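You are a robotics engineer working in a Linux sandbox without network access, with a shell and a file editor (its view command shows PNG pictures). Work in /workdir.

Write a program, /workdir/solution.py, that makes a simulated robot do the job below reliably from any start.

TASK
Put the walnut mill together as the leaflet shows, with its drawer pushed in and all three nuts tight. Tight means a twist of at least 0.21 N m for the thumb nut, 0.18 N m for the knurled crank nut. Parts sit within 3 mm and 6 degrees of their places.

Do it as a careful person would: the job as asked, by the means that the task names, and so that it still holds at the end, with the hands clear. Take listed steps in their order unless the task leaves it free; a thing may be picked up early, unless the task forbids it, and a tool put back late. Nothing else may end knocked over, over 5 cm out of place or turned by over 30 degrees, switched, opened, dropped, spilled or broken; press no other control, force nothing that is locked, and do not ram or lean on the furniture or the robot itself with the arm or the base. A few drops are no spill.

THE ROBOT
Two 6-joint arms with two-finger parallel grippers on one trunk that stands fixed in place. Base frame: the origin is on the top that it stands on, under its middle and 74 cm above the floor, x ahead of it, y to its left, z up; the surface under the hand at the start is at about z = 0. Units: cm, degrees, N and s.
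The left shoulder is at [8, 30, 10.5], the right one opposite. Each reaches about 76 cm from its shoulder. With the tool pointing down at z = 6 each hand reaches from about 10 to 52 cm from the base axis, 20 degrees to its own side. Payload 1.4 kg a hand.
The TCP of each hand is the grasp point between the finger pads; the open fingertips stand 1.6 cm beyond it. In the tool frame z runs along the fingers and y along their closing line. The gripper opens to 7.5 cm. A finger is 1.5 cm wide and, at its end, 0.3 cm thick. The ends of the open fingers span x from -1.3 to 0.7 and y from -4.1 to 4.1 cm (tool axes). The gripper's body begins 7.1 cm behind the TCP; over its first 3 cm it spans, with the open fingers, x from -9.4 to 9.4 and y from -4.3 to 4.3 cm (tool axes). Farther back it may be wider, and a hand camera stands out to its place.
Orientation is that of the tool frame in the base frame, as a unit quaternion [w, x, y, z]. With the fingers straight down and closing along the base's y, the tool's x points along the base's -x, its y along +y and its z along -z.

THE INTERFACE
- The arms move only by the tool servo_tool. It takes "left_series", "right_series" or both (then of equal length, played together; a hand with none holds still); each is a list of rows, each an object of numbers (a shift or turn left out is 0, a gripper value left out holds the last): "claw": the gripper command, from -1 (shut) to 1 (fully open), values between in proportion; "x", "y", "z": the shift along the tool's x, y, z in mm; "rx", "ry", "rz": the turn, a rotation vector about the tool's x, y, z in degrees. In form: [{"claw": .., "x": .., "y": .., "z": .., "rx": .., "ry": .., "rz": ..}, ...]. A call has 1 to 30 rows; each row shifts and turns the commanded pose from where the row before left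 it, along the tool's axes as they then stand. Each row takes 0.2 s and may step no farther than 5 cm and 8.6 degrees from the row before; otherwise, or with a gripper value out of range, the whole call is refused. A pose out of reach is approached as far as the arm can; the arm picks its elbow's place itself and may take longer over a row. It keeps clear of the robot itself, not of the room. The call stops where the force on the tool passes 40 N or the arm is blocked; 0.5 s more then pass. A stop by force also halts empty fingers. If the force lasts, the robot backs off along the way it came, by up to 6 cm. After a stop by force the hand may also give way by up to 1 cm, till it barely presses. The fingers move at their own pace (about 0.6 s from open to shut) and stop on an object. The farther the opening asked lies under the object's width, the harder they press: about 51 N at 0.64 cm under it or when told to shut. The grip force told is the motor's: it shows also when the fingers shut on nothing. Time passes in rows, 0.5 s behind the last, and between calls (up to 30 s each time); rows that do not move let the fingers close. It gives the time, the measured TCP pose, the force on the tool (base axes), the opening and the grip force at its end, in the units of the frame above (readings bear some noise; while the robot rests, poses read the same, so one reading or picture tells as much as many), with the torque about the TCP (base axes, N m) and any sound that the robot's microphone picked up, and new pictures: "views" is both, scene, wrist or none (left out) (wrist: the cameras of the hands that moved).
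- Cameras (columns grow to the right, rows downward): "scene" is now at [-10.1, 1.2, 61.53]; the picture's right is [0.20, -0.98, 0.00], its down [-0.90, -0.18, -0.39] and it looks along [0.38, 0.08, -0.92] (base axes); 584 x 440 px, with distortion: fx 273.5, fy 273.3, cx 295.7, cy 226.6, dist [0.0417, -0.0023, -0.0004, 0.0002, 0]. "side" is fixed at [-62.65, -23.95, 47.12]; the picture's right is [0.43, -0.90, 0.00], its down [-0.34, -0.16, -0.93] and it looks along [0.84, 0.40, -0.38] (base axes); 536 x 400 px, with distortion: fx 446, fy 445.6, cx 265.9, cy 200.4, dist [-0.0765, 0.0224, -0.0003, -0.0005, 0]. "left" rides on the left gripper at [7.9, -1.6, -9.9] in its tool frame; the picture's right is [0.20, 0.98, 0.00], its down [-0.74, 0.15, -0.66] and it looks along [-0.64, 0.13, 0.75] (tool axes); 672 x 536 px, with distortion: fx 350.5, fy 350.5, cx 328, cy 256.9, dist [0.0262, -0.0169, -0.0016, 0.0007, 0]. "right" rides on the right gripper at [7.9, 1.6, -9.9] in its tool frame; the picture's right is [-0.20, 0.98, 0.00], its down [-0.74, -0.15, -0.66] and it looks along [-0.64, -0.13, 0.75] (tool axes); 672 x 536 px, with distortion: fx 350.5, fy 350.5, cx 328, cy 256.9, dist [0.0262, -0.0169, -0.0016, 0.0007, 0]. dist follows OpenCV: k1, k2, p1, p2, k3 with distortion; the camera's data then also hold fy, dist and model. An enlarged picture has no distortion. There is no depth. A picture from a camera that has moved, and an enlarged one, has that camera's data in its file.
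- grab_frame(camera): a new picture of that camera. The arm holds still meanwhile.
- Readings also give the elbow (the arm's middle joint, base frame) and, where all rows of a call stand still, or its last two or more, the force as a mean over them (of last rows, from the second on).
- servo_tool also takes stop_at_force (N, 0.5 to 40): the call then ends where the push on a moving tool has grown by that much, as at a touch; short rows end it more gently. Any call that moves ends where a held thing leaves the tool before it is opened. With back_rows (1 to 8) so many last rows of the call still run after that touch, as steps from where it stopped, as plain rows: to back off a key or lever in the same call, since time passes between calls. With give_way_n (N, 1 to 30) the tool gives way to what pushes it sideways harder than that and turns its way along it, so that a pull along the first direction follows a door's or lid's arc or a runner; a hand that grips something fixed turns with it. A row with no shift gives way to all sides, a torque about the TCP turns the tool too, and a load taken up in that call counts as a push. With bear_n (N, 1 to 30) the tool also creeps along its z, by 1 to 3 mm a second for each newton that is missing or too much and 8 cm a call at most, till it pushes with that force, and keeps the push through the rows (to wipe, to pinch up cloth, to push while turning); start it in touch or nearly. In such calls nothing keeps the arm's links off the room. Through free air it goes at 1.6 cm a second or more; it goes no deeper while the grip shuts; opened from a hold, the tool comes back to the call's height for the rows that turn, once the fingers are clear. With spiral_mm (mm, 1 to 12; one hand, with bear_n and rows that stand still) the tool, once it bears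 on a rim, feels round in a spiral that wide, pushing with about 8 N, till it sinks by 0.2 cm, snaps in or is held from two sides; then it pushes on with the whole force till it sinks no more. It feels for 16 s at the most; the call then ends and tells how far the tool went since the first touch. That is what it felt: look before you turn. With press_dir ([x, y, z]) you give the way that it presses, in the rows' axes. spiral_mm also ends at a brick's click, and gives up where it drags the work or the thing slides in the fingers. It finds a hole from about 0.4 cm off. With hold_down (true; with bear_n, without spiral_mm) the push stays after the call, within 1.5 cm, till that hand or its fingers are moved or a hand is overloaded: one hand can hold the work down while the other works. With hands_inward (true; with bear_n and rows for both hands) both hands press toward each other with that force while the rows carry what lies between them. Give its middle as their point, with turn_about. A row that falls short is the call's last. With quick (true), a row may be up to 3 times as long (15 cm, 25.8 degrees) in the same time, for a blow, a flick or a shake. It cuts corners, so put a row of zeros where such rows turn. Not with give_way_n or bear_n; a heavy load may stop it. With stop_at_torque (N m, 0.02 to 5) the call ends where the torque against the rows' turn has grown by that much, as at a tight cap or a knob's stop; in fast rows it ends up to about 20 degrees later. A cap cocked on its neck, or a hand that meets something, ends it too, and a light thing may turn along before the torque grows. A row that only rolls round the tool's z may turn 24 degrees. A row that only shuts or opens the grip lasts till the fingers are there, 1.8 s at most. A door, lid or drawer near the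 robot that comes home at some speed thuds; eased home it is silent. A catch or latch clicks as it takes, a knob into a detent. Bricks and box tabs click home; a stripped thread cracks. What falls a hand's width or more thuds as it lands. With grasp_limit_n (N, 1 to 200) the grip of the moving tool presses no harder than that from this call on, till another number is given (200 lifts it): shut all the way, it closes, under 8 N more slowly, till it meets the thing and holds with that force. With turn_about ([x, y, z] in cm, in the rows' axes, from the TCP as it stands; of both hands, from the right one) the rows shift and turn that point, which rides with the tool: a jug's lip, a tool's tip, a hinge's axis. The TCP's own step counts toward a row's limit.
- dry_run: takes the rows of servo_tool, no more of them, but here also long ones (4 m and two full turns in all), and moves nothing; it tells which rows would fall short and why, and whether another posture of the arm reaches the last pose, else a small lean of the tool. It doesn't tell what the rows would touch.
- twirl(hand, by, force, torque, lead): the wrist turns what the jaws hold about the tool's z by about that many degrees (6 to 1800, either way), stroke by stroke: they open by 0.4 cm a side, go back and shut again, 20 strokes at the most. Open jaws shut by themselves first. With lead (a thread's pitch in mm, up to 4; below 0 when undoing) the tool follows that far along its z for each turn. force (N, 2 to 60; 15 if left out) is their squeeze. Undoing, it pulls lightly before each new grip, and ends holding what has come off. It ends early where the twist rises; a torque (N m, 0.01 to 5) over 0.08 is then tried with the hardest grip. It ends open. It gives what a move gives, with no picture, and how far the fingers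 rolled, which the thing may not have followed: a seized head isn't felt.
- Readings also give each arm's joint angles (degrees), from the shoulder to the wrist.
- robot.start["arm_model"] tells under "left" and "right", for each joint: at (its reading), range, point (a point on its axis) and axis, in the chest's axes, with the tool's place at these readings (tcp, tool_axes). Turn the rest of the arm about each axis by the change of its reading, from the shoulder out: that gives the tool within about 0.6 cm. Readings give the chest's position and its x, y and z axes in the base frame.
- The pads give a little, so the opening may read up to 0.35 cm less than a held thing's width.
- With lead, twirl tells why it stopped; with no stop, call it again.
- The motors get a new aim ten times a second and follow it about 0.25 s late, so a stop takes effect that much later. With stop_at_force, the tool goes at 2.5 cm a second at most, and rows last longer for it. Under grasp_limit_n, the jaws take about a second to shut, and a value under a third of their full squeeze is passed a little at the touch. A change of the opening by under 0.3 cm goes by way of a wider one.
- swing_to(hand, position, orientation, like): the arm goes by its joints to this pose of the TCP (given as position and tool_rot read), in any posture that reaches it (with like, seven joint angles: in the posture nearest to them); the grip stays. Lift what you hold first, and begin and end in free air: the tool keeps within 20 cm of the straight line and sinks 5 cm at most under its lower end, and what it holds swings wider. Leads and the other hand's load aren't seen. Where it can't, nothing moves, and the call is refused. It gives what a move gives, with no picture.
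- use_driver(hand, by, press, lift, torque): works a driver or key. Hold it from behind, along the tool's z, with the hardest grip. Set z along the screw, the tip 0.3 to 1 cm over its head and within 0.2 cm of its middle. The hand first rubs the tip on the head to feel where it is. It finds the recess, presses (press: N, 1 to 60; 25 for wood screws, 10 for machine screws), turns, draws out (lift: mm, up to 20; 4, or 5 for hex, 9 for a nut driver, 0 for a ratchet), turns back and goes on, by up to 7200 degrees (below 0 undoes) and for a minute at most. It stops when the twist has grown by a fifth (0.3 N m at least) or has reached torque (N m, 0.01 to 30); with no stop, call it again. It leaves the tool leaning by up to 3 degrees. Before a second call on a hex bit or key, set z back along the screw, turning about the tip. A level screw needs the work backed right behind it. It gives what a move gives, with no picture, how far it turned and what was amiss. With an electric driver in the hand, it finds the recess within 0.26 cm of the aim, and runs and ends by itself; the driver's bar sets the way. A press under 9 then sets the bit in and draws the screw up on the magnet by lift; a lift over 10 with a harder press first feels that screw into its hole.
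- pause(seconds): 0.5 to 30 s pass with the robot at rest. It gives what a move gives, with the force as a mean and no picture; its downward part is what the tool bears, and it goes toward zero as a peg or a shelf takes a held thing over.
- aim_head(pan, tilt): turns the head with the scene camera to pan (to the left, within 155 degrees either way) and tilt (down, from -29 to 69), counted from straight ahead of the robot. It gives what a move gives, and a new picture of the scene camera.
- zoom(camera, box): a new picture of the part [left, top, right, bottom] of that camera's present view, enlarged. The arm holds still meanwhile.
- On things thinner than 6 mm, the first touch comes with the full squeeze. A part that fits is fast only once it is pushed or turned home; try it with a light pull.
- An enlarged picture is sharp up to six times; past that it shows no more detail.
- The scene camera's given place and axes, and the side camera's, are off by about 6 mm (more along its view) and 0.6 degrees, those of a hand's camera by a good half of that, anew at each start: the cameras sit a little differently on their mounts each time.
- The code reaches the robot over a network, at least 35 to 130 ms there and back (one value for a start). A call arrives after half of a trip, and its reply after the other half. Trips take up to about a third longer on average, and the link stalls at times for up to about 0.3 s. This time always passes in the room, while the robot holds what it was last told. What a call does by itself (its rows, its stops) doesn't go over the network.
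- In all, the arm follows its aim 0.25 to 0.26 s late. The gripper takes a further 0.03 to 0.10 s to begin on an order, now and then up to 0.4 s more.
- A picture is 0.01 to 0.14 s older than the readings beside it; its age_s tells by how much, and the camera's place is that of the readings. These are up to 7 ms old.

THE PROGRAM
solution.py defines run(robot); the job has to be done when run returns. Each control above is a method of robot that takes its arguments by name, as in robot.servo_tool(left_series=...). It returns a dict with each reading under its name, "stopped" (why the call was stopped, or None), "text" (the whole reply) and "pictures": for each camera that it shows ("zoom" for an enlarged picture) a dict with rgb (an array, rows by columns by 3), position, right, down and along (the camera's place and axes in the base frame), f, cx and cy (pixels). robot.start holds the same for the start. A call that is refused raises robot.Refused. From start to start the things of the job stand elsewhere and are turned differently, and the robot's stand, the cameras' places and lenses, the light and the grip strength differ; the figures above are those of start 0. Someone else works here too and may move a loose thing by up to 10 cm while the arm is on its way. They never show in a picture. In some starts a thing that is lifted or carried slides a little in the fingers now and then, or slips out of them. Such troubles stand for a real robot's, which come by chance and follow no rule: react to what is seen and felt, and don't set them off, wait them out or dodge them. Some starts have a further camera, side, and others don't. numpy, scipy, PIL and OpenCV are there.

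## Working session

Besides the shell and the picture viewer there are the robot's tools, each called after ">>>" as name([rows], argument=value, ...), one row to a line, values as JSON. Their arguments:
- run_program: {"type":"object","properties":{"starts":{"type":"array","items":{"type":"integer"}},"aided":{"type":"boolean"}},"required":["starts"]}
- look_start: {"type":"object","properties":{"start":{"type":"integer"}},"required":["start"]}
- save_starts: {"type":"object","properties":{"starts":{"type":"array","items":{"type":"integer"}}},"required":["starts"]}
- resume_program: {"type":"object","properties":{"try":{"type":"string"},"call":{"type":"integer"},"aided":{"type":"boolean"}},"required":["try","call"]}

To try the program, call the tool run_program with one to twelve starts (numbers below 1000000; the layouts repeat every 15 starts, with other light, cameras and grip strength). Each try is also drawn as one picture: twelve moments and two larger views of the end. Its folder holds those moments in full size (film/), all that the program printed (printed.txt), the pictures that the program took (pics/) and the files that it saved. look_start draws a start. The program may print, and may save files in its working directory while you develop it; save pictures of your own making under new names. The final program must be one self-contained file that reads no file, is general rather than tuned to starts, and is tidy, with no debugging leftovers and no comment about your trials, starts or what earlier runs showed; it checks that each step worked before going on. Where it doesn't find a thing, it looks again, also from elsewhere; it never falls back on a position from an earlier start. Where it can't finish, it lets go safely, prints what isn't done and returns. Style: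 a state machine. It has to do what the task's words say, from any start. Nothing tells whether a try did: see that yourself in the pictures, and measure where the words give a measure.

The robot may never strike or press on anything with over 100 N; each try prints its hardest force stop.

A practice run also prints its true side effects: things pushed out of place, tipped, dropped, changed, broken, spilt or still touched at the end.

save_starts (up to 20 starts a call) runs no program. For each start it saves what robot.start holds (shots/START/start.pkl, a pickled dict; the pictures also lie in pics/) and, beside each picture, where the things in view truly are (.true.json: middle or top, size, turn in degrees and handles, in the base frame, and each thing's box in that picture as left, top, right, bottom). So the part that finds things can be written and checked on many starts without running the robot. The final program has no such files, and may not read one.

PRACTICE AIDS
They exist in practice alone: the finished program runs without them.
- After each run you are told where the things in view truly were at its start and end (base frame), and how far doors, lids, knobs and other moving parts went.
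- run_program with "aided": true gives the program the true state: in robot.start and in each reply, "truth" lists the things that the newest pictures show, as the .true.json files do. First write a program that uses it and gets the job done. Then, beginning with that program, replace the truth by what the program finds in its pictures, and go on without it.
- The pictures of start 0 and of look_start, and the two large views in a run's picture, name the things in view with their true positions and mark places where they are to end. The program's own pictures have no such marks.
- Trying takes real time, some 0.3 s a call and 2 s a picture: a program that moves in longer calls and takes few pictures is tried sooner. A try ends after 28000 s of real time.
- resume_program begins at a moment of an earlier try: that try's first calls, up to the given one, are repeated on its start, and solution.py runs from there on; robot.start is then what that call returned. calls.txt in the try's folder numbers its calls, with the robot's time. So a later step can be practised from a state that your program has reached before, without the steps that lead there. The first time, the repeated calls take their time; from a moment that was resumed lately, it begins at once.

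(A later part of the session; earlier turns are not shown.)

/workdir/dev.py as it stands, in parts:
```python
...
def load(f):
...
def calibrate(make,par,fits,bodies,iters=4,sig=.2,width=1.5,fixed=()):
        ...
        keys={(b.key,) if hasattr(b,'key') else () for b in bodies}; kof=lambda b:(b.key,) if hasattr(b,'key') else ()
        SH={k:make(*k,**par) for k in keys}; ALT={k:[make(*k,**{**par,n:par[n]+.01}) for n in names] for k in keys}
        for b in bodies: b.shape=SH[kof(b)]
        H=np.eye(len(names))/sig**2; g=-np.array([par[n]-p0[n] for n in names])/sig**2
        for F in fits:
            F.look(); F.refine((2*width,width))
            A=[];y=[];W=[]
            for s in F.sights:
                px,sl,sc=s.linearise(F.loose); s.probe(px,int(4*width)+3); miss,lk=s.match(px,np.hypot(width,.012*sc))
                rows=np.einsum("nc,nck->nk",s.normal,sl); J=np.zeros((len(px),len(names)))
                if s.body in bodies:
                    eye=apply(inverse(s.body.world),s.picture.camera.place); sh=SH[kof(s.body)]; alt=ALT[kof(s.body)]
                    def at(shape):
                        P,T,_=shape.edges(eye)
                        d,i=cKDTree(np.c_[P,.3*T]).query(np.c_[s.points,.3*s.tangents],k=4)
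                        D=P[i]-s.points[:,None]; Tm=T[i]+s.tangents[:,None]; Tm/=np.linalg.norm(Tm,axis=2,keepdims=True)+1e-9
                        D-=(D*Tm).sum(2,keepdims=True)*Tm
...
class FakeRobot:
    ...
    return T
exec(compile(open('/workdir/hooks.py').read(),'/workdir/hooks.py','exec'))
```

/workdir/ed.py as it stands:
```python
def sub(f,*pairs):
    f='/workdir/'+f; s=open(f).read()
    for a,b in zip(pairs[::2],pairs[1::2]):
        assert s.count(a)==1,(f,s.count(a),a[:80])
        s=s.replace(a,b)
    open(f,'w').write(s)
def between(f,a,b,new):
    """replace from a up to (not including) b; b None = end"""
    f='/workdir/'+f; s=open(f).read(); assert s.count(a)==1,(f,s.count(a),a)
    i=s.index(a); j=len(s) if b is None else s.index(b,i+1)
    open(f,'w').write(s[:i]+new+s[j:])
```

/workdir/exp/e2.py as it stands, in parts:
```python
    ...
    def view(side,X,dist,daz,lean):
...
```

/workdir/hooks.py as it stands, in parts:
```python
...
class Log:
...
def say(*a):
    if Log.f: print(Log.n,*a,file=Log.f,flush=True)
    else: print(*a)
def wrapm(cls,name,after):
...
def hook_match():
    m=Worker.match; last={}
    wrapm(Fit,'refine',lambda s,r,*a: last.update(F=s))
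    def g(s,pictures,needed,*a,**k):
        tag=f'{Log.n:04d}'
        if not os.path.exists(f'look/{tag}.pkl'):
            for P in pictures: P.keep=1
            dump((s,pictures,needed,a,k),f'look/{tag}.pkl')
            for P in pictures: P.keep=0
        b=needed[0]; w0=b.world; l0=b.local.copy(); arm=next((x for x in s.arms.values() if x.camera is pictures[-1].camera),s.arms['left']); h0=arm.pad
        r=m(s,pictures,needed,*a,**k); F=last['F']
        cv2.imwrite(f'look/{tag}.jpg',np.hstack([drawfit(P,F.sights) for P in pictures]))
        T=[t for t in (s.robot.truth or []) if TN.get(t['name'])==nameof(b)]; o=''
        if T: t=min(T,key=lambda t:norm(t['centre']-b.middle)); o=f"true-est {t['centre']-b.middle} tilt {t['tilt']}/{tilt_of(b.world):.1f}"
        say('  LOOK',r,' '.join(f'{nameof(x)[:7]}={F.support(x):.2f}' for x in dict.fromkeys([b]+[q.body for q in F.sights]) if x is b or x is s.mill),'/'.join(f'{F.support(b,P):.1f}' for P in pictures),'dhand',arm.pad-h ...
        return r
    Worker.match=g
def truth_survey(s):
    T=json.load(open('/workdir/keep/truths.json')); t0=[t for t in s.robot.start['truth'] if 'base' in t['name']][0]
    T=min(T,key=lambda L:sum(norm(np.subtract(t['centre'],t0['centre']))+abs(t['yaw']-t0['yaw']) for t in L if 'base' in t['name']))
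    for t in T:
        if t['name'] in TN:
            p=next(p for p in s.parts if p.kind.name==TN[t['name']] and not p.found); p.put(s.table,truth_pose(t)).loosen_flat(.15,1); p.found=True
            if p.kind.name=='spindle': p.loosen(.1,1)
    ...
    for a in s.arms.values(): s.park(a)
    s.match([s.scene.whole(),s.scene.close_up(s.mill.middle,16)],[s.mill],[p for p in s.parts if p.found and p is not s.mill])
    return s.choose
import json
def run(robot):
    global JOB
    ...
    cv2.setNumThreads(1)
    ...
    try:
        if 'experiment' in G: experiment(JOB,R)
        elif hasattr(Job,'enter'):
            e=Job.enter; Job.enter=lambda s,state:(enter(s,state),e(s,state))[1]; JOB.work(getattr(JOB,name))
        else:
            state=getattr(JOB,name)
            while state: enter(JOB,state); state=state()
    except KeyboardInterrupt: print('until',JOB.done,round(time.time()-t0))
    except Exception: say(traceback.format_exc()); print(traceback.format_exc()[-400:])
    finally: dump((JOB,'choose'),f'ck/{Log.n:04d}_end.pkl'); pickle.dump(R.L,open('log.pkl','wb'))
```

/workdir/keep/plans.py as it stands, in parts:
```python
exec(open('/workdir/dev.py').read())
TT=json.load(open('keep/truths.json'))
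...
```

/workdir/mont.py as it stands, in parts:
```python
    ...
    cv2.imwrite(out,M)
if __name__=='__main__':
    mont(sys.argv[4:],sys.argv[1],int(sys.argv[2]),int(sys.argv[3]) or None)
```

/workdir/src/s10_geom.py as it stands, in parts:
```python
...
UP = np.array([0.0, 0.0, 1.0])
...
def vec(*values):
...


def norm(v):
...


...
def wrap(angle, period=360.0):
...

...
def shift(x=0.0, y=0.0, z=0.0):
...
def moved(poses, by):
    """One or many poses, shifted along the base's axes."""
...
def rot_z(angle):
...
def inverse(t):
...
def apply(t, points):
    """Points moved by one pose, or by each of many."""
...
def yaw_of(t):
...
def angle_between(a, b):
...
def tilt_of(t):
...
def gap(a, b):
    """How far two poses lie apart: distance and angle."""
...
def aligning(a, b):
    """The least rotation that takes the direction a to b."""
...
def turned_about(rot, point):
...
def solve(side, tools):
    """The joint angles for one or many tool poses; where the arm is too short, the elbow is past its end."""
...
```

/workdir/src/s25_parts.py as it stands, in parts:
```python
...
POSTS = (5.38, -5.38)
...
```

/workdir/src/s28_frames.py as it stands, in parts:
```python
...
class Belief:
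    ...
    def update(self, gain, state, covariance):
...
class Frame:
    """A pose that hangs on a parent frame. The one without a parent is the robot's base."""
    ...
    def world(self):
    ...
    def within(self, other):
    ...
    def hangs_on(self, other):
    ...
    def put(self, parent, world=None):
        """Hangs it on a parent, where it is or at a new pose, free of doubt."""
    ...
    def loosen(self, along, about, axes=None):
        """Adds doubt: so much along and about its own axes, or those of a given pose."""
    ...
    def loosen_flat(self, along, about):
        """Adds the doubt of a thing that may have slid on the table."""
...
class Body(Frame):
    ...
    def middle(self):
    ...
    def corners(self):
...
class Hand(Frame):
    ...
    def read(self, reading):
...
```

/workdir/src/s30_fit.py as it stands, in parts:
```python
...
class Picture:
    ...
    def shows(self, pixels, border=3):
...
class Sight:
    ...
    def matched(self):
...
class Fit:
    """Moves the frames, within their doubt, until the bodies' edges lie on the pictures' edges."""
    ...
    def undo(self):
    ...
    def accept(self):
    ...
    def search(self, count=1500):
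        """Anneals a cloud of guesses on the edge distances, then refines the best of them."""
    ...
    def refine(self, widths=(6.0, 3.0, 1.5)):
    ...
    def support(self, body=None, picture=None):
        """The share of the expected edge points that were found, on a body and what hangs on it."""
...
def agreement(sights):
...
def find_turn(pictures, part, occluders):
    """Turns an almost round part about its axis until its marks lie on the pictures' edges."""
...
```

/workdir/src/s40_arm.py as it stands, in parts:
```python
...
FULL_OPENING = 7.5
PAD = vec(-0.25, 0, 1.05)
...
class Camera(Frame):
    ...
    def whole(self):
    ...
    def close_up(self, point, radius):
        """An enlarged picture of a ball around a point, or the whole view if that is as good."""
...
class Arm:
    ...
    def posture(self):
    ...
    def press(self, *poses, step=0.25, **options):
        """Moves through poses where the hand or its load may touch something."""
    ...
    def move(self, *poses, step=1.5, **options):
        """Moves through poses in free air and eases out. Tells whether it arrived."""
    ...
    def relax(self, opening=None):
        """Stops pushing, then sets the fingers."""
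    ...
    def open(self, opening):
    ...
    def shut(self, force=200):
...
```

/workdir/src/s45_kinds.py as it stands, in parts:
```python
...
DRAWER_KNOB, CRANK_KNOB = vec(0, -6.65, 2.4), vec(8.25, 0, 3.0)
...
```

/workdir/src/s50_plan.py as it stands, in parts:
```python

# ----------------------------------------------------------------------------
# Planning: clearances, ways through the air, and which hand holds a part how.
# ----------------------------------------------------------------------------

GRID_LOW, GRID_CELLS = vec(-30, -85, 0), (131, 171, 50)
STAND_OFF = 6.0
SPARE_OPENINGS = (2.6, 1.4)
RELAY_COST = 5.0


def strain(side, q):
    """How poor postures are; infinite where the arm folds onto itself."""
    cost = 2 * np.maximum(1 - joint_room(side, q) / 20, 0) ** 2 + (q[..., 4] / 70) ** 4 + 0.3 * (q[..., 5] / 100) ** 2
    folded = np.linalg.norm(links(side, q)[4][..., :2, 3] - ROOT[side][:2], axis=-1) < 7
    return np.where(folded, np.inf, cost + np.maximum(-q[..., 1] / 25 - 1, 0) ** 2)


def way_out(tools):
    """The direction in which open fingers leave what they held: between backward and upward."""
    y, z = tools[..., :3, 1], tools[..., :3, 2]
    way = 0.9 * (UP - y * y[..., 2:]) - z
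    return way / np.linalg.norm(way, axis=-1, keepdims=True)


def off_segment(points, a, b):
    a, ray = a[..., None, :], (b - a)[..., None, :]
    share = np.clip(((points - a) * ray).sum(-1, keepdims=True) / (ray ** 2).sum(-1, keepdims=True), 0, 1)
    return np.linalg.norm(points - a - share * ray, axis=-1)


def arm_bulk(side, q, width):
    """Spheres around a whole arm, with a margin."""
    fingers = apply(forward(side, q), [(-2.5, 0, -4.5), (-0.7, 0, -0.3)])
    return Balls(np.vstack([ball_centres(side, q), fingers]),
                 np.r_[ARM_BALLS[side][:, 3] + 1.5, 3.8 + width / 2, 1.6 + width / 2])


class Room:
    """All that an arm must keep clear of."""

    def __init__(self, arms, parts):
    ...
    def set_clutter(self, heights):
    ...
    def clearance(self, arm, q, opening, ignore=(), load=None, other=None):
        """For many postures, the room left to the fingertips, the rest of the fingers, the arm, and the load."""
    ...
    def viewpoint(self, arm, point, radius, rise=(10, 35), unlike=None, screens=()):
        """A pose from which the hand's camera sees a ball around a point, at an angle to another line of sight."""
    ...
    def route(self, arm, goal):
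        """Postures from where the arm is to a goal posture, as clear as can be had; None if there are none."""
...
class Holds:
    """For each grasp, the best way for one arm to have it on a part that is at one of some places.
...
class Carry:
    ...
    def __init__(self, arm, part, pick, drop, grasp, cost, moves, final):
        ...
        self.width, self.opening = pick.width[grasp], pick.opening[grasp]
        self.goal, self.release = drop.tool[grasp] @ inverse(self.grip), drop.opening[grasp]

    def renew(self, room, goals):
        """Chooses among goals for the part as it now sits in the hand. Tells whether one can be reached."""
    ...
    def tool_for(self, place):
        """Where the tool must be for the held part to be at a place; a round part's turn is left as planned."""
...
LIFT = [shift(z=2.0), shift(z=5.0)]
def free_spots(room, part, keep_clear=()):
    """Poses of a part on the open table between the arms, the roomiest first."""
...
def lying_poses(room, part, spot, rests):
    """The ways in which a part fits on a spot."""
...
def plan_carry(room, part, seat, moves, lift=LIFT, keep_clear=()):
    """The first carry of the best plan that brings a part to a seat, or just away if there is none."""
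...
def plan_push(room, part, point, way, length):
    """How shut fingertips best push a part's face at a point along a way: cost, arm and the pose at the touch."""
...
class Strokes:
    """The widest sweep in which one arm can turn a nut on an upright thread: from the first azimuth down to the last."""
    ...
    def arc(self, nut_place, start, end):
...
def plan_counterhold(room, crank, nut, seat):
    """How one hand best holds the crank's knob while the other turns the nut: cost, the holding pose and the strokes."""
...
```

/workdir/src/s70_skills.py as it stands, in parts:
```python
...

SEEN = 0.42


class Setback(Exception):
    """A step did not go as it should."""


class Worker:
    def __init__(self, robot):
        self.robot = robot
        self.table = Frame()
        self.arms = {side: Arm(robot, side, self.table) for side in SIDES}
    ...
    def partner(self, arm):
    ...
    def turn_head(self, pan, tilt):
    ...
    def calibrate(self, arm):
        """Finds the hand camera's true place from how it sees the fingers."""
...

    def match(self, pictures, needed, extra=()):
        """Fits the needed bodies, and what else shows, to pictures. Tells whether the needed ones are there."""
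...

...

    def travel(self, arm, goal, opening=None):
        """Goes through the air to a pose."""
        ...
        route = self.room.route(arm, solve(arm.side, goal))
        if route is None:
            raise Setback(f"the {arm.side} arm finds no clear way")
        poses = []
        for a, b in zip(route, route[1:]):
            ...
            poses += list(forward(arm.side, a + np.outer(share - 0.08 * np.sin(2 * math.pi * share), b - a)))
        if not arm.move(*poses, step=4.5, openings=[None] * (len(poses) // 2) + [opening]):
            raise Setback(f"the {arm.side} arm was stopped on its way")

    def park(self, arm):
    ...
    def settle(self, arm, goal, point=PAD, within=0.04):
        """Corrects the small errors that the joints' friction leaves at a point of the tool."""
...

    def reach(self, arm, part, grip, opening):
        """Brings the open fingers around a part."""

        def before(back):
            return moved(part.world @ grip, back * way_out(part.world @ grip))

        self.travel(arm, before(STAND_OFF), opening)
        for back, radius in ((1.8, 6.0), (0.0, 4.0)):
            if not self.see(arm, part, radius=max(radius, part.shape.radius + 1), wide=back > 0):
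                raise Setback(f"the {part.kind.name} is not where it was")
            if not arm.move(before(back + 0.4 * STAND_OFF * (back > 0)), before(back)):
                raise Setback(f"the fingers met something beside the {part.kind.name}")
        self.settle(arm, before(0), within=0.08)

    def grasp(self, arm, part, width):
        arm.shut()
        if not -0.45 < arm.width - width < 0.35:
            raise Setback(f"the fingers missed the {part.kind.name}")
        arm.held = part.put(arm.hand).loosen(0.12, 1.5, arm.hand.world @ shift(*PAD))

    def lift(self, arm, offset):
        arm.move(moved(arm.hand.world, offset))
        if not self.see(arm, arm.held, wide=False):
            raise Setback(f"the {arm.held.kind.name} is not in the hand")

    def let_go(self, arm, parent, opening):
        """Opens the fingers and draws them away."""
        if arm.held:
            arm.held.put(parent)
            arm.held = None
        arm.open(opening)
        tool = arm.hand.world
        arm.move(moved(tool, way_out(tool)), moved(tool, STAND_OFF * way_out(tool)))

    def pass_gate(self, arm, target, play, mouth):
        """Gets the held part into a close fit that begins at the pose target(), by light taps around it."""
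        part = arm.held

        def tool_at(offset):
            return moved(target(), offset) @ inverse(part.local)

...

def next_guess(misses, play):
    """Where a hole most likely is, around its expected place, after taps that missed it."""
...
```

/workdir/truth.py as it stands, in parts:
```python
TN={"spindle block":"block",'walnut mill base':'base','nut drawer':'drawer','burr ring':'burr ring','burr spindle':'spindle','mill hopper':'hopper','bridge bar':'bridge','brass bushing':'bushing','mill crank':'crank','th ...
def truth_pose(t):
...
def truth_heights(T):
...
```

```bash
cd /workdir; python3 - <<'E'
from ed import *
sub('src/s70_skills.py','SEEN = 0.42\n','''SEEN, CLEARLY_SEEN = 0.42, 0.7
SLIPS = ((0.02, 0.2), (0.25, 3.0), (0.6, 9.0))
PITCH = 0.12
''','''    """A step did not go as it should."""
''','''    """A step did not go as it should."""


def demand(condition, complaint):
    if not condition:
        raise Setback(complaint)
''')
between('src/s70_skills.py','    def match(self','    def travel(self','''    def doubt(self, part, along, about):
        """Allows for a part having moved, in the ways that it can."""
        if isinstance(part.parent, Hand):
            part.loosen(along, about, part.parent.world @ shift(*PAD))
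        elif part.parent is self.table and part.corners[:, 2].min() < 0.1 and tilt_of(part.world) < 3:
            part.loosen_flat(along, about)
        else:
            part.loosen(along, about, shift(*part.middle))

    def pin(self, pictures, part):
        """Fits one part and what hangs on it, allowing for ever wider slips. Tells whether it is there."""
        pairs = [(picture, body) for picture in pictures for body in self.parts if body.hangs_on(part)]
        fits = []
        for slip in SLIPS:
            self.doubt(part, *slip)
            fits.append(Fit(pairs, self.occluders).search().undo())
        best = max(fits, key=lambda fit: agreement(fit.sights) - 0.025 * fits.index(fit))
        if best.support() < SEEN:
            part.belief.covariance = fits[0].prior
            return False
        best.accept()
        return True

    def match(self, pictures, needed, also=()):
        """Fits all that shows to pictures. Tells whether the needed parts are there; they and some others may have moved."""
        movable = list(dict.fromkeys([*needed, *also]))
        for part in dict.fromkeys([self.mill, *movable]):
            self.doubt(part, *SLIPS[0])
        fingers = [finger for arm in self.arms.values() if arm.camera is pictures[-1].camera for finger in arm.fingers.values()]
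        bodies = [part for part in self.parts if part.found and norm(part.middle - needed[-1].middle) < 35] + fingers
        fit = Fit([(picture, body) for picture in pictures for body in bodies], self.occluders).search()
        unsure = [part for part in movable if fit.support(part) < CLEARLY_SEEN - 0.1 * (part is self.mill)]
        fit.sights = [s for s in fit.sights if s.matched.mean() > SEEN and not any(map(s.body.hangs_on, unsure))]
        fit.refine((1.5,)).accept()
        if not all(self.pin(pictures, part) or part not in needed for part in unsure):
            return False
        for part in needed:
            if part.kind.marks and find_turn(pictures, part, self.occluders):
                self.pin(pictures, part)
        return True

    def see(self, arm, *needed, also=(), point=None, radius=None, wide=True):
        """Looks at the last of some parts from the head and the hands. Tells whether all are about where they should be."""
        point = needed[-1].middle if point is None else point
        radius = radius or needed[-1].shape.radius + 1.5
        pictures = [self.scene.close_up(point, radius + 2), arm.camera.close_up(point, radius)]
        if wide and pictures[-1].focal > 1.5 * arm.camera.view.focal:
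            pictures.append(arm.camera.whole())
        if self.watcher not in (None, arm):
            pictures.insert(1, self.watcher.camera.close_up(point, max(radius + 1, 7.0)))
        return self.match(pictures, needed, also)

    def watch(self, helper, point, radius, unlike=None):
        """Brings a hand's camera to bear on a point of the mill, at an angle to another line of sight."""
        goal = self.room.viewpoint(helper, point, radius, unlike=unlike)
        if goal is not None and self.room.route(helper, solve(helper.side, goal)) is not None:
            self.travel(helper, goal, FULL_OPENING)
            if self.match([helper.camera.close_up(self.mill.middle, 16)], [self.mill]):
                self.watcher = helper

''')
sub('src/s70_skills.py','''        if route is None:
            raise Setback(f"the {arm.side} arm finds no clear way")
''','''        demand(route is not None, f"the {arm.side} arm finds no clear way")
''','''        if not arm.move(*poses, step=4.5, openings=[None] * (len(poses) // 2) + [opening]):
            raise Setback(f"the {arm.side} arm was stopped on its way")
''','''        demand(arm.move(*poses, step=4.5, openings=[None] * (len(poses) // 2) + [opening]),
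               f"the {arm.side} arm was stopped on its way")
''')
between('src/s70_skills.py','    def reach(self','def next_guess','''    def reach(self, arm, part, grip, opening):
        """Brings the fingers to a pose on a part."""

        def before(back):
            return moved(part.world @ grip, back * way_out(part.world @ grip))

        self.travel(arm, before(STAND_OFF), opening)
        for back, radius in ((1.8, 6.0), (0.0, 4.0)):
            first = part.world
            demand(self.see(arm, part, radius=max(radius, part.shape.radius + 1), wide=back > 0),
                   f"the {part.kind.name} is not where it was")
            if part.kind.round:
                grip = rot_z(yaw_of(inverse(part.world) @ first)) @ grip
            demand(gap(before(0), arm.hand.world)[1] < 15, f"the {part.kind.name} has been turned")
            demand(arm.move(before(back + 0.4 * STAND_OFF * (back > 0)), before(back)),
                   f"the fingers met something beside the {part.kind.name}")
        self.settle(arm, before(0), within=0.08)

    def grasp(self, arm, part, width):
        arm.shut()
        demand(-0.45 < arm.width - width < 0.35, f"the fingers missed the {part.kind.name}")
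        arm.held = part.put(arm.hand)
        self.doubt(part, 0.12, 1.5)

    def let_go(self, arm, opening, parent=None):
        """Opens the fingers and draws them away."""
        if arm.held:
            arm.held.put(parent or self.table)
            arm.held = None
        arm.relax(opening)
        tool = arm.hand.world
        arm.move(moved(tool, way_out(tool)), moved(tool, STAND_OFF * way_out(tool)))

    def pass_gate(self, carry, target, way, play, look):
        """Gets the held part into a close fit that begins at the pose target(), by light taps around it."""
        arm, part, axes = carry.arm, carry.part, aligning(UP, way)

        def tool_at(offset, spin=0.0):
            return carry.tool_for(moved(target() @ rot_z(spin), axes @ offset))

        def offset():
            return (part.place - target()[:3, 3]) @ axes

        def line_up():
            for _ in range(4):
                far = offset()[2] > 1.4
                arm.move(tool_at(UP * (0.9 if far else 0.35)), step=0.8)
                expected = part.within(self.mill)
                look(far)
                if not far and np.less(gap(expected[:, [2, 0, 1, 3]], expected[:, [2, 0, 1, 3]]), 1).all() and norm(offset()[:2]) < 0.25 \\
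                        and angle_between(part.world[:3, 2], target()[:3, 2]) < 2:
                    return

        misses = []
        for attempt in range(20):
            if attempt % 5 == 0:
                line_up()
            aside, spin = next_guess(misses, play), (0, 0, 1, -1, 0, 2, -2)[attempt % 7] * (4.0 if play < 0.06 else 0.5)
            self.settle(arm, tool_at(aside + 0.25 * UP, spin), part.local[:3, 3], within=max(0.6 * play, 0.05))
            arm.press(tool_at(aside - 0.55 * UP, spin), step=0.15)
            if -0.35 < offset()[2] < -0.1:
                arm.press(tool_at(aside - 1.2 * UP, spin), step=0.15)
            if offset()[2] < -0.3:
                return
            misses.append(offset() * (1, 1, 0))
            arm.press(tool_at(aside + 0.3 * UP, spin))
        raise Setback(f"the {part.kind.name} does not go on")

    def turn_nut(self, strokes, nut, seat, twist):
        """Runs a nut down its thread stroke by stroke, and tightens it. Tells whether the twist was reached."""
        arm, snug, idle = strokes.arm, False, [0.08]
        height = float(np.clip(nut.place[2] - seat[2], 0, 1))
        while height > -2.5 * PITCH:
            place = seat + UP * max(height, 0)
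            demand(arm.move(*strokes.arc(place, strokes.azimuth, strokes.first)), "the fingers met something at a nut")
            arm.shut(200 if snug else 30)
            demand(abs(arm.width - nut.kind.pinches[0][1]) < 0.5, f"the fingers missed the {nut.kind.name}")
            if snug and self.tighten(strokes, place, np.median(idle), twist):
                return True
            if not snug and arm.press(*strokes.arc(place - 0.2 * UP, strokes.first, strokes.last), step=4, stop_at_torque=0.2):
                idle.append(arm.twist)
            else:
                snug = not snug
            height -= PITCH * max(strokes.first - strokes.azimuth, 30) / 360
            arm.relax(strokes.opening)
        return False

    def tighten(self, strokes, place, idle, twist):
        """Turns on in small steps for as long as the nut resists. Tells whether the twist was reached."""
        felt = []
        for azimuth in np.arange(strokes.first - 4, strokes.last, -4):
            strokes.arm.press(strokes.tool(place, azimuth + 2), strokes.tool(place, azimuth))
            felt.append(strokes.arm.twist - idle)
            if len(felt) > 1 and np.mean(felt[-2:]) > twist:
                return True
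            if len(felt) > 6 and np.mean(felt[-3:]) < 0.08:
                break
        return False


''')
sub('src/s70_skills.py','''                expected = part.within(self.mill)
''','','''np.less(gap(expected[:, [2, 0, 1, 3]], expected[:, [2, 0, 1, 3]]), 1).all() and norm(offset()[:2]) < 0.25 \\
                        and ''','norm(offset()[:2]) < 0.25 and ')
open('src/s80_job.py','w').write('''

# ----------------------------------------------------------------------------
# The job, as a state machine. Each state returns the next one.
# ----------------------------------------------------------------------------

SETBACKS_PER_STEP = 8
TWIST_MARGIN = 1.7


class Job(Worker):
    def __init__(self, robot):
        super().__init__(robot)
        self.done = self.setbacks = 0
        self.carry = self.seat = self.fitted = None

    @property
    def step(self):
        return STEPS[self.done]

    def enter(self, state):
        try:
            return state()
        except (Setback, self.robot.Refused) as trouble:
            print(f"{state.__name__}: {trouble}")
            self.setbacks += 1
            if self.setbacks > SETBACKS_PER_STEP + 3:
                return self.report
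            return self.recover

    def work(self, state):
        while state:
            state = self.enter(state)

    def prepare(self):
        for arm in self.arms.values():
            self.calibrate(arm)
        self.turn_head(0, 60)
        return self.survey

    def choose(self):
        """Decides what the present step needs next."""
        if self.done == len(STEPS):
            return self.withdraw
        step = self.step
        if self.fitted:
            return self.screw if step.twist else self.slide if step.short else self.advance
        if step.name == "crank":
            self.find_square()
        loose = [part for part in self.loose_parts if part.kind.name == step.name]
        demand(loose, f"no {step.name} is to be seen")
        plans = [plan for part in loose for plan in self.plans_for(part)]
        self.carry = min(plans, key=lambda plan: plan.cost) if plans else self.plan_clearing(loose[0])
        demand(self.carry, f"no hand can bring the {step.name} to its place")
        self.seat = Frame(self.table).put(self.part(step.holder) if self.carry.final else self.table, self.carry.goal)
        return self.fetch

    @property
    def loose_parts(self):
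        return [part for part in self.parts if part.found and part.parent is self.table and part.kind.pinches]

    def find_square(self):
        spindle = self.part("spindle")
        square = apply(spindle.world, spindle.kind.marks[0].middle)
        arm = min(self.arms.values(), key=lambda arm: norm(arm.pad - square))
        if norm(arm.pad - square) > 15:
            self.watch(arm, square, 3.0)
        demand(self.see(arm, spindle, point=square, radius=3.0), "the spindle's square does not show")

    def lift_of(self, part):
        """The moves that bring a part clear of where it lies."""
        on_mill = part.middle[2] > 8
        return [shift(z=z) for z in np.linspace(2, max(self.step.hover, 5), 3)] if on_mill else LIFT

    def plans_for(self, part):
        plans = [plan_carry(self.room, part, seat, moves, self.lift_of(part))
                 for seat, moves in self.step.ways_in(self.mill.world, self.part(self.step.holder).world)]
        return list(filter(None, plans))

    def plan_clearing(self, part):
        """A carry that takes away the nearest loose part that is in the way."""
        points = np.array([part.middle, apply(self.mill.world, self.step.seat[:3, 3] + self.step.way * self.step.hover)])
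        others = sorted(set(self.loose_parts) - {part}, key=lambda other: other.distance(points).min())
        plans = []
        for other in others:
            other.found = False
            plans = self.plans_for(part)
            if plans:
                break
        for hidden in others:
            hidden.found = True
        if not plans:
            return None
        hands = apply(np.array([part.world, plans[0].goal]) @ plans[0].grip, [PAD, (8, 0, -10)]).reshape(-1, 3)
        return plan_carry(self.room, other, None, None, keep_clear=np.vstack([points, hands]))

    def fetch(self):
        carry = self.carry
        arm, part = carry.arm, carry.part
        lift = self.lift_of(part)
        self.park(self.partner(arm))
        self.reach(arm, part, carry.grip, carry.opening)
        self.grasp(arm, part, carry.width)
        arm.move(lift[-1] @ arm.hand.world)
        demand(self.see(arm, part, wide=False), f"the {part.kind.name} is not in the hand")
        self.aim_at([self.seat.world])
        return self.insert if carry.final else self.set_down

    def aim_at(self, goals):
        demand(self.carry.renew(self.room, goals), f"the {self.carry.part.kind.name} sits badly in the hand")
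        self.seat.put(self.seat.parent, self.carry.goal)

    def set_down(self):
        carry = self.carry
        arm, part = carry.arm, carry.part
        self.travel(arm, carry.tool_for(LIFT[-1] @ self.seat.world))
        for height in (1.5, 0.2):
            demand(self.see(arm, part), f"the {part.kind.name} is not in the hand")
            arm.move(carry.tool_for(moved(self.seat.world, UP * height)))
        arm.press(carry.tool_for(moved(self.seat.world, UP * -0.3)))
        self.let_go(arm, carry.release)
        self.doubt(part.put(self.table, self.seat.world), 0.3, 3)
        demand(self.see(arm, part), f"the {part.kind.name} did not stay where it was put")
        return self.choose if carry.planned else self.recover

    def before_seat(self, distance, guide):
        """The pose on the way to the seat, on the axis of the guiding part."""
        place = self.step.offset(self.mill.world, distance) @ self.seat.world
        if guide is not self.mill:
            axis = guide.world[:3, 2]
            place[:3, 3] = guide.place + axis * (place[2, 3] - guide.place[2]) / axis[2]
        return place

    def insert(self):
        carry, step = self.carry, self.step
        arm, part = carry.arm, carry.part
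        holder, guide = self.part(step.holder), self.part(step.gates[0][2])

        def distance():
            return (part.place - self.seat.place) @ self.mill.world[:3, :3] @ step.way

        def look(wide):
            demand(self.see(arm, self.mill, holder, part, also=[guide], radius=step.mouth, wide=wide),
                   f"the {step.name} or the mill is not where it was")

        self.travel(arm, carry.tool_for(step.approach(self.mill.world) @ self.seat.world))
        self.watch(self.partner(arm), (part.middle + apply(self.seat.world, part.shape.middle)) / 2, step.mouth,
                   unlike=part.middle - arm.camera.place)
        look(True)
        self.aim_at([self.seat.world])
        for start, play, name in step.gates:
            guide = self.part(name)
            if distance() > start - 0.3:
                self.pass_gate(carry, lambda: self.before_seat(start, guide), self.mill.world[:3, :3] @ step.way, play, look)
        for depth in (0.6, 1.4):
            end = carry.tool_for(self.before_seat(step.short, guide))
            arm.press(end, moved(end, -depth * UP))
            if distance() < step.short + 0.2:
                break
        if step.name == "crank":
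            self.swing_crank()
        self.let_go(arm, carry.release, self.mill)
        self.doubt(part, 0.15, 1.5)
        if not (self.see(arm, part) and step.holds(inverse(self.seat.world) @ part.world, step.short + 0.3 + step.short / 2)):
            part.put(self.table)
            raise Setback(f"the {step.name} does not sit right")
        self.fitted = part
        return self.choose

    def swing_crank(self):
        """Turns the crank, still in the hand, to point as the leaflet shows."""
        crank, spindle = self.carry.part, self.part("spindle")
        first, tool = crank.world, self.carry.tool_for(moved(self.seat.world, -0.3 * UP))
        self.carry.arm.press(*[swing @ tool for swing in swings(self.seat.world, self.mill.world, 24)])
        spindle.put(self.mill, spindle.world @ rot_z(yaw_of(inverse(first) @ crank.world)))
        self.doubt(spindle, 0.05, 0.5)

    def slide(self):
        """Pushes the drawer home."""
        drawer = self.fitted
        for _ in range(4):
            left = drawer.within(self.seat)[:3, 3] @ self.step.way
            if left < 0.12:
                return self.advance
            way = -self.mill.world[:3, :3] @ self.step.way
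            cost, arm, touch = plan_push(self.room, drawer, apply(drawer.world, DRAWER_KNOB), way, left)
            demand(np.isfinite(cost), "no hand reaches the drawer's knob")
            self.park(self.partner(arm))
            self.reach(arm, drawer, inverse(drawer.world) @ moved(touch, -0.6 * way), 0.0)
            start = arm.hand.world
            arm.press(moved(start, (left + 1.6) * way), step=0.3)
            arm.press(moved(arm.hand.world, -0.8 * way))
            self.let_go(arm, 3.0)
            drawer.put(self.mill, self.seat.world).loosen((0.1, 0.15 * left, 0.05), (0.3, 0.3, 1.0))
            demand(self.see(arm, self.mill, drawer, point=apply(drawer.world, (0, -4, 2))), "the drawer does not show")
        raise Setback("the drawer does not go home")

    def screw(self):
        nut, step = self.fitted, self.step
        if step.holder == "base":
            strokes = min((Strokes(self.room, arm, nut, self.seat.place) for arm in self.arms.values()),
                          key=lambda plan: plan.cost)
            demand(np.isfinite(strokes.cost), f"no hand can turn the {step.name}")
            self.park(self.partner(strokes.arm))
        else:
            strokes = self.hold_crank(nut)
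        arm = strokes.arm
        self.reach(arm, nut, inverse(nut.world) @ strokes.tool(nut.place, strokes.entry), strokes.opening)
        tight = self.turn_nut(strokes, nut, self.seat.place, TWIST_MARGIN * step.twist)
        arm.relax(strokes.opening)
        arm.move(*strokes.arc(self.seat.place + 0.3 * UP, strokes.azimuth, strokes.entry))
        self.let_go(arm, strokes.opening)
        if step.holder != "base":
            self.let_go(self.partner(arm), 4.6)
        nut.put(self.mill, self.seat.world).loosen((0.05, 0.05, 0.3), 1.0)
        demand(self.see(arm, self.mill, nut), f"the {step.name} does not show")
        demand(tight and step.holds(nut.within(self.seat), 0.25), f"the {step.name} is not tight")
        return self.advance

    def hold_crank(self, nut):
        """Has one hand keep the crank from turning. Gives the strokes for the other."""
        crank = self.part("crank")
        cost, tool, strokes = plan_counterhold(self.room, crank, nut, self.seat.place)
        demand(np.isfinite(cost), "the hands cannot hold the crank and turn its nut")
        self.park(strokes.arm)
        self.reach(self.partner(strokes.arm), crank, inverse(crank.world) @ tool, 4.6)
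        self.partner(strokes.arm).shut(20)
        return strokes

    def advance(self):
        self.done += 1
        self.setbacks, self.fitted = 0, None
        return self.choose

    def recover(self):
        """Frees both hands, then has a new look at everything."""
        for arm in sorted(self.arms.values(), key=lambda arm: arm.held is not None):
            if arm.held:
                return self.unload
            if self.room.clearance(arm, arm.posture[None], arm.width).min() < 2.5:
                self.let_go(arm, min(arm.width + 1.5, FULL_OPENING))
        return self.survey if self.setbacks <= SETBACKS_PER_STEP else self.withdraw

    def unload(self):
        """Takes the held part away from the mill and finds it a spot on the table."""
        carry, step = self.carry, self.step
        arm, part = carry.arm, carry.part
        arm.relax()
        if not self.see(arm, part):
            part.found = False
            self.let_go(arm, min(arm.width + 2, FULL_OPENING))
            return self.recover
        if carry.final and norm(part.place - self.seat.place) < step.hover:
            way = self.mill.world[:3, :3] @ step.way
            out = moved(arm.hand.world, way * (step.hover - (part.place - self.seat.place) @ way))
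            arm.move(out, moved(out, 2 * UP), step=0.4)
        carry.final, carry.planned, carry.moves = False, False, LIFT
        self.seat.put(self.table)
        self.park(self.partner(arm))
        for rests in (part.kind.rests[:1], part.kind.rests):
            for spot in free_spots(self.room, part):
                places = lying_poses(self.room, part, spot, rests)
                if places and carry.renew(self.room, places):
                    self.seat.put(self.table, carry.goal)
                    return self.set_down
        raise Setback(f"there is no spot for the {part.kind.name}")

    def withdraw(self):
        for arm in self.arms.values():
            self.park(arm)
        return self.report

    def report(self):
        if self.done < len(STEPS):
            print("Not done:", ", ".join(step.name for step in STEPS[self.done:]))
        else:
            print("The mill is put together.")


def run(robot):
    job = Job(robot)
    job.work(job.prepare)
''')
open('src/s47_steps.py','w').write('''

# ----------------------------------------------------------------------------
# The leaflet's steps.
# ----------------------------------------------------------------------------


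def swings(place, mill, count):
    """Moves that turn a place about its upright axis, bit by bit, until it points as the mill does."""
    angles = np.linspace(0, wrap(yaw_of(mill) - yaw_of(place)), count + 1)[1:]
    return [turned_about(rot_z(angle), place[:3, 3]) for angle in angles]


class Step:
    """A part goes to a seat on a holder.

    mouth: how much of the fit a picture should show.
    gates: where close fits begin: (distance from the seat, play, the part that guides it).
    way: from where it comes, in the mill's axes.
    short: how far from the seat the hand lets go; it is pushed or screwed from there.
    twist: what makes a nut tight.
    """

    def __init__(self, name, holder, seat, mouth, *gates, way=UP, short=0.0, twist=0.0):
        self.name, self.holder, self.seat, self.mouth, self.gates = name, holder, seat, mouth, gates
        self.way, self.short, self.twist = way, short, twist
        self.hover = gates[0][0] + 1.3

    def offset(self, mill, distance):
        """The move from the seat to a point of the way; a level way runs just above its floor."""
        return shift(*mill[:3, :3] @ self.way * distance + UP * 0.27 * (1 - self.way[2]))

    def approach(self, mill):
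        return moved(self.offset(mill, self.hover + 1.2), UP * 2.5 * (1 - self.way[2]))

    def ways_in(self, mill, holder):
        """The seats to choose from, each with the moves that the part must be free to make from it."""
        distances = np.linspace(self.short, self.hover, 2 + int((self.hover - self.short) / 4))
        moves = [self.offset(mill, distance) for distance in distances] + [self.approach(mill)]
        seat = holder @ self.seat
        if self.name != "crank":
            return [(seat, moves)]
        turned = sorted(seat @ rot_z(vec(0, 90, 180, 270)), key=lambda place: gap(place, mill)[1])
        return [(place, moves + swings(place, mill, 3)) for place in turned[:2]]

    def holds(self, off, most):
        """Whether a pose, seen from the seat, is straight and on the way no farther out than so much."""
        out = off[:3, 3] @ self.way
        return -0.3 < out < most and norm(off[:3, 3] - out * self.way) < 0.35 + 0.08 * self.short and tilt_of(off) < 6 + 20 * self.twist


STEPS = (
    Step("drawer", "base", shift(0, -2.23, 1.52), 9.0, (10.45, 0.2, "base"), way=vec(0, -1, 0), short=6.5),
    Step("burr ring", "base", shift(z=9.8), 4.5, (0.8, 0.08, "base")),
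    Step("spindle", "base", shift(z=6.6), 8.0, (5.2, 1.0, "base"), (2.0, 0.15, "burr ring"), (1.2, 0.08, "base")),
    Step("hopper", "base", shift(z=10.6), 6.0, (10.9, 0.6, "base"), (1.2, 0.08, "burr ring")),
    Step("bridge", "base", shift(z=16.0), 7.0, (5.5, 0.5, "spindle"), (3.9, 0.3, "spindle"), (2.8, 0.08, "base")),
    Step("bushing", "base", shift(z=16.0), 3.0,
         (5.5, 0.3, "spindle"), (3.9, 0.1, "spindle"), (3.2, 0.08, "spindle"), (1.0, 0.08, "bridge")),
    *[Step("thumb nut", "base", shift(x, 0, 17.0), 2.8, (1.8, 0.08, "base"), short=0.75, twist=0.21) for x in POSTS],
    Step("crank", "spindle", shift(z=12.6), 6.0, (2.3, 0.13, "spindle"), (0.7, 0.05, "spindle")),
    Step("crank nut", "spindle", shift(z=13.4), 2.8, (1.5, 0.08, "spindle"), short=0.6, twist=0.18))
''')
sub('src/s50_plan.py','''        self.goal, self.release = drop.tool[grasp] @ inverse(self.grip), drop.opening[grasp]
''','''        self.goal, self.release = drop.tool[grasp] @ inverse(self.grip), drop.opening[grasp]
        self.planned = True
''')
sub('hooks.py',"b=needed[0]","b=needed[-1]",",[s.mill],[p for p in s.parts if p.found and p is not s.mill])",",[s.mill])",
"""    for t in T:
        if t['name'] in TN:
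            p=next(""","""    if s.mill.found:
        for a in s.arms.values(): s.park(a)
        s.scene.whole(); N=[t for t in s.robot.truth if t['name'] in TN and (t['centre'][2]<5 or 'base' in t['name'])]; say('TRUTH',[(t['name'],t['centre'],t['yaw'],t['tilt']) for t in s.robot.truth if t['name'] in TN]); used=[]
        for t in N:
            c=[p for p in s.parts if p.kind.name==TN[t['name']] and p.parent is s.table and p not in used]
            if c: p=min(c,key=lambda p:norm(p.middle-t['centre'])); used.append(p); p.put(s.table,truth_pose(t)).loosen_flat(.15,1); p.found=True
        return s.choose
    for t in T:
        if t['name'] in TN:
            p=next(""",
"wrapm(Fit,'refine',lambda s,r,*a: last.update(F=s))","wrapm(Fit,'search',lambda s,r,*a: last.update(F=s,n=last.get('n',0)+1)); wrapm(Fit,'accept',lambda s,r,*a: last.update(F=s))",
"r=m(s,pictures,needed,*a,**k); F=last['F']","last['n']=0; r=m(s,pictures,needed,*a,**k); F=last['F']",
"say('  LOOK',r,","say('  LOOK',r,last['n'],",
"""        elif hasattr(Job,'enter'):""","""        else:""","""        else:
            state=getattr(JOB,name)
            while state: enter(JOB,state); state=state()
""","",
"def run(robot):","_print=print\ndef print(*a,**k):\n    _print(*a,**k)\n    if Log.f and not k: say('PRINT',*a)\ndef run(robot):",
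"    if Log.f: print(Log.n","    if Log.f: _print(Log.n","    else: print(*a)","    else: _print(*a)")
sub('dev.py',"miss,lk=s.match(px,np.hypot(width,.012*sc))","miss=s.match(px,np.hypot(width,.012*sc)); lk=s.likely")
E
cat >> dev.py <<'E'
TT=json.load(open('/workdir/keep/truths.json'))
def world_of(n):
    s=Job(FakeRobot(pickle.load(open(f'/workdir/shots/{n}/start.pkl','rb'))))
    for t in TT[n]:
        if t['name'] in TN:
            p=next(p for p in s.parts if p.kind.name==TN[t['name']] and not p.found); p.put(s.table,truth_pose(t)); p.found=True
    s.room.set_clutter(truth_heights(TT[n])); s.room.rest={'left':vec(20,-35,100,55,0,0),'right':vec(-20,-35,100,55,0,0)}
    return s
E
cat > keep/feas.py <<'E'
exec(open('/workdir/dev.py').read())
def feas(s):
    out=[]; room=s.room
    for s.done,step in enumerate(STEPS):
        c=[p for p in s.loose_parts if p.kind.name==step.name]
        if not c: out.append(step.name[:7]+':?'); continue
        p=c[0]; o=step.name[:7]+':'; seat=s.part(step.holder).world@step.seat
        if step.name=='spindle': seat=seat@rot_z(40)
        if step.name=='crank': seat=seat@rot_z(-40)
        for it in range(4):
            c=min(s.plans_for(p),key=lambda c:c.cost,default=None)
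            if c is None:
                c=s.plan_clearing(p)
                if c: o+='(%s)'%c.part.kind.name[:7]
            if c is None:
                o+='NONE(%s)'%('seat' if any(np.isfinite(Holds(room,a,p.kind.grasps,p.world@p.kind.turns,LIFT,[p]).cost.min()) for a in s.arms.values()) else 'pick'); break
            tool=c.goal@c.grip; o+=f"{c.arm.side[0].upper()}{c.cost:.0f}"+(f"@{angle_between(tool[:3,2],-UP):.0f}" if c.final else '>')
            if c.final: break
            c.part.put(s.table,c.goal)
        p.put(s.mill,seat)
        if step.name=='drawer':
            way=s.mill.world[:3,1]; c,a,_=plan_push(room,p,apply(p.world,DRAWER_KNOB)-6.5*way,way,6.5); o+=f'/{a.side[0]}{c:.0f}'
        if step.twist:
            if step.holder=='base': k=min((Strokes(room,a,p,p.place) for a in s.arms.values()),key=lambda k:k.cost); c=k.cost
            else: c,_,k=plan_counterhold(room,s.part('crank'),p,p.place)
            o+=f'/{k.arm.side[0]}{c:.0f}@{k.lean}x{k.first-k.last:.0f}' if np.isfinite(c) else '/NONE'
        out.append(o)
    return ' '.join(out)
if __name__=='__main__':
  for n in map(int,sys.argv[1:]):
    t0=time.time(); o=feas(world_of(n)); print(n,f'{time.time()-t0:.0f}s',o,flush=True)
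E
export OMP_NUM_THREADS=1 OPENBLAS_NUM_THREADS=1; python3 keep/feas.py 0 1 2 3 4 5 6 7 > /tmp/a & python3 keep/feas.py 8 9 10 11 12 13 14 > /tmp/b; wait; cat /tmp/a /tmp/b
```

```text
0 31s drawer:NONE(seat)/r4 burr ri:L8@40 spindle:R14>R6@65 hopper:L2@55 bridge:R10>R3@35 bushing:R11>L3@35 thumb n:R1@35/r5@36x105 thumb n:R5@40/l7@24x105 crank:R6@50 crank n:L2@35/l7@36x90
1 20s drawer:NONE(seat)/linf burr ri:L8@40 spindle:R5@70 hopper:L4@50 bridge:L12>R4@40 bushing:R3@40 thumb n:L5@35/l6@30x90 thumb n:R2@35/r6@42x105 crank:L11>L4@40 crank n:R2@40/r11@54x75
2 24s drawer:R20>R13@15/r2 burr ri:L5@15 spindle:NONE(pick) hopper:R3@50 bridge:R9>L2@30 bushing:R3@35 thumb n:R1@35/r6@30x105 thumb n:R3@30/l5@30x105 crank:R3@40 crank n:L2@40/l7@42x112
3 19s drawer:NONE(seat)/l1 burr ri:L6@15 spindle:L7@70 hopper:L3@50 bridge:L6@30 bushing:L2@35 thumb n:L2@40/l5@36x120 thumb n:R2@40/r7@36x82 crank:L8@45 crank n:L2@35/r8@42x82
4 19s drawer:NONE(seat)/linf burr ri:R8@40 spindle:R3@80 hopper:L5@50 bridge:L14>R5@40 bushing:R3@45 thumb n:R1@35/r6@42x105 thumb n:L7@35/l9@36x75 crank:R8@45 crank n:L4@40/l8@36x75
5 21s drawer:L13@30/l1 burr ri:L12>L5@15 spindle:R2@85 hopper:L3@50 bridge:NONE(pick) bushing:L2@35 thumb n:L2@35/l6@30x105 thumb n:L4@30/l6@24x120 crank:R10>L3@40 crank n:L2@35/l19@36x30
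6 48s drawer:NONE(seat)/r2 burr ri:L14>L8@40 spindle:L15>R5@85 hopper:L3@55 bridge:NONE(seat) bushing:L3@35 thumb n:R2@40/l6@24x120 thumb n:L2@35/l6@24x120 crank:R12>L4@45 crank n:L4@35/l7@36x90
7 19s drawer:NONE(seat)/l1 burr ri:L8@20 spindle:L7@70 hopper:L3@55 bridge:R9>L3@35 bushing:L2@35 thumb n:L1@30/l5@36x120 thumb n:L3@35/l8@36x75 crank:L3@40 crank n:R2@40/r10@42x68
8 36s drawer:L15@10/linf burr ri:L6@15 spindle:L11>R4@70 hopper:L4@45 bridge:R3@35 bushing:L3@35 thumb n:R3@40/r5@36x105 thumb n:R4@40/l9@36x75 crank:L10>R3@40 crank n:R2@40/l8@36x75
9 18s drawer:NONE(seat)/linf burr ri:L8@40 spindle:L5@55 hopper:L3@50 bridge:L11>R4@35 bushing:L3@35 thumb n:L3@40/l6@24x120 thumb n:R1@35/r5@36x105 crank:L4@40 crank n:R1@40/r9@48x98
10 28s drawer:NONE(seat)/linf burr ri:L8@40 spindle:L5@60 hopper:L4@40 bridge:NONE(seat) bushing:L3@40 thumb n:L3@40/l6@24x120 thumb n:L2@35/l7@30x90 crank:L4@45 crank n:L2@40/r16@60x45
11 29s drawer:L20>R14@15/r3 burr ri:R8@40 spindle:R10@75 hopper:L3@50 bridge:R10@35 bushing:L2@35 thumb n:L3@35/r6@30x98 thumb n:L1@35/l5@36x105 crank:R5@45 crank n:L2@40/l12@60x75
12 40s drawer:NONE(seat)/linf burr ri:L9@40 spindle:L10>L4@65 hopper:L3@50 bridge:(crank)L2>R12>R3@35 bushing:L3@35 thumb n:R1@35/r5@36x105 thumb n:L3@40/l6@24x120 crank:L10>L4@40 crank n:L2@40/l8@36x82
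13 20s drawer:L17>R10@30/r1 burr ri:R11@20 spindle:L4@80 hopper:R2@55 bridge:R5@40 bushing:R2@40 thumb n:NONE(pick)/r12@36x45 thumb n:(crank n)L4>R4@45/r5@42x112 crank:NONE(pick) crank n:R1@40/l10@42x90
14 22s drawer:L16@5/r1 burr ri:L8@15 spindle:L8>R2@85 hopper:L8>R3@55 bridge:NONE(seat) bushing:L6@40 thumb n:L5@35/l9@30x68 thumb n:R2@40/r7@42x82 crank:R4@50 crank n:R3@45/NONE
```

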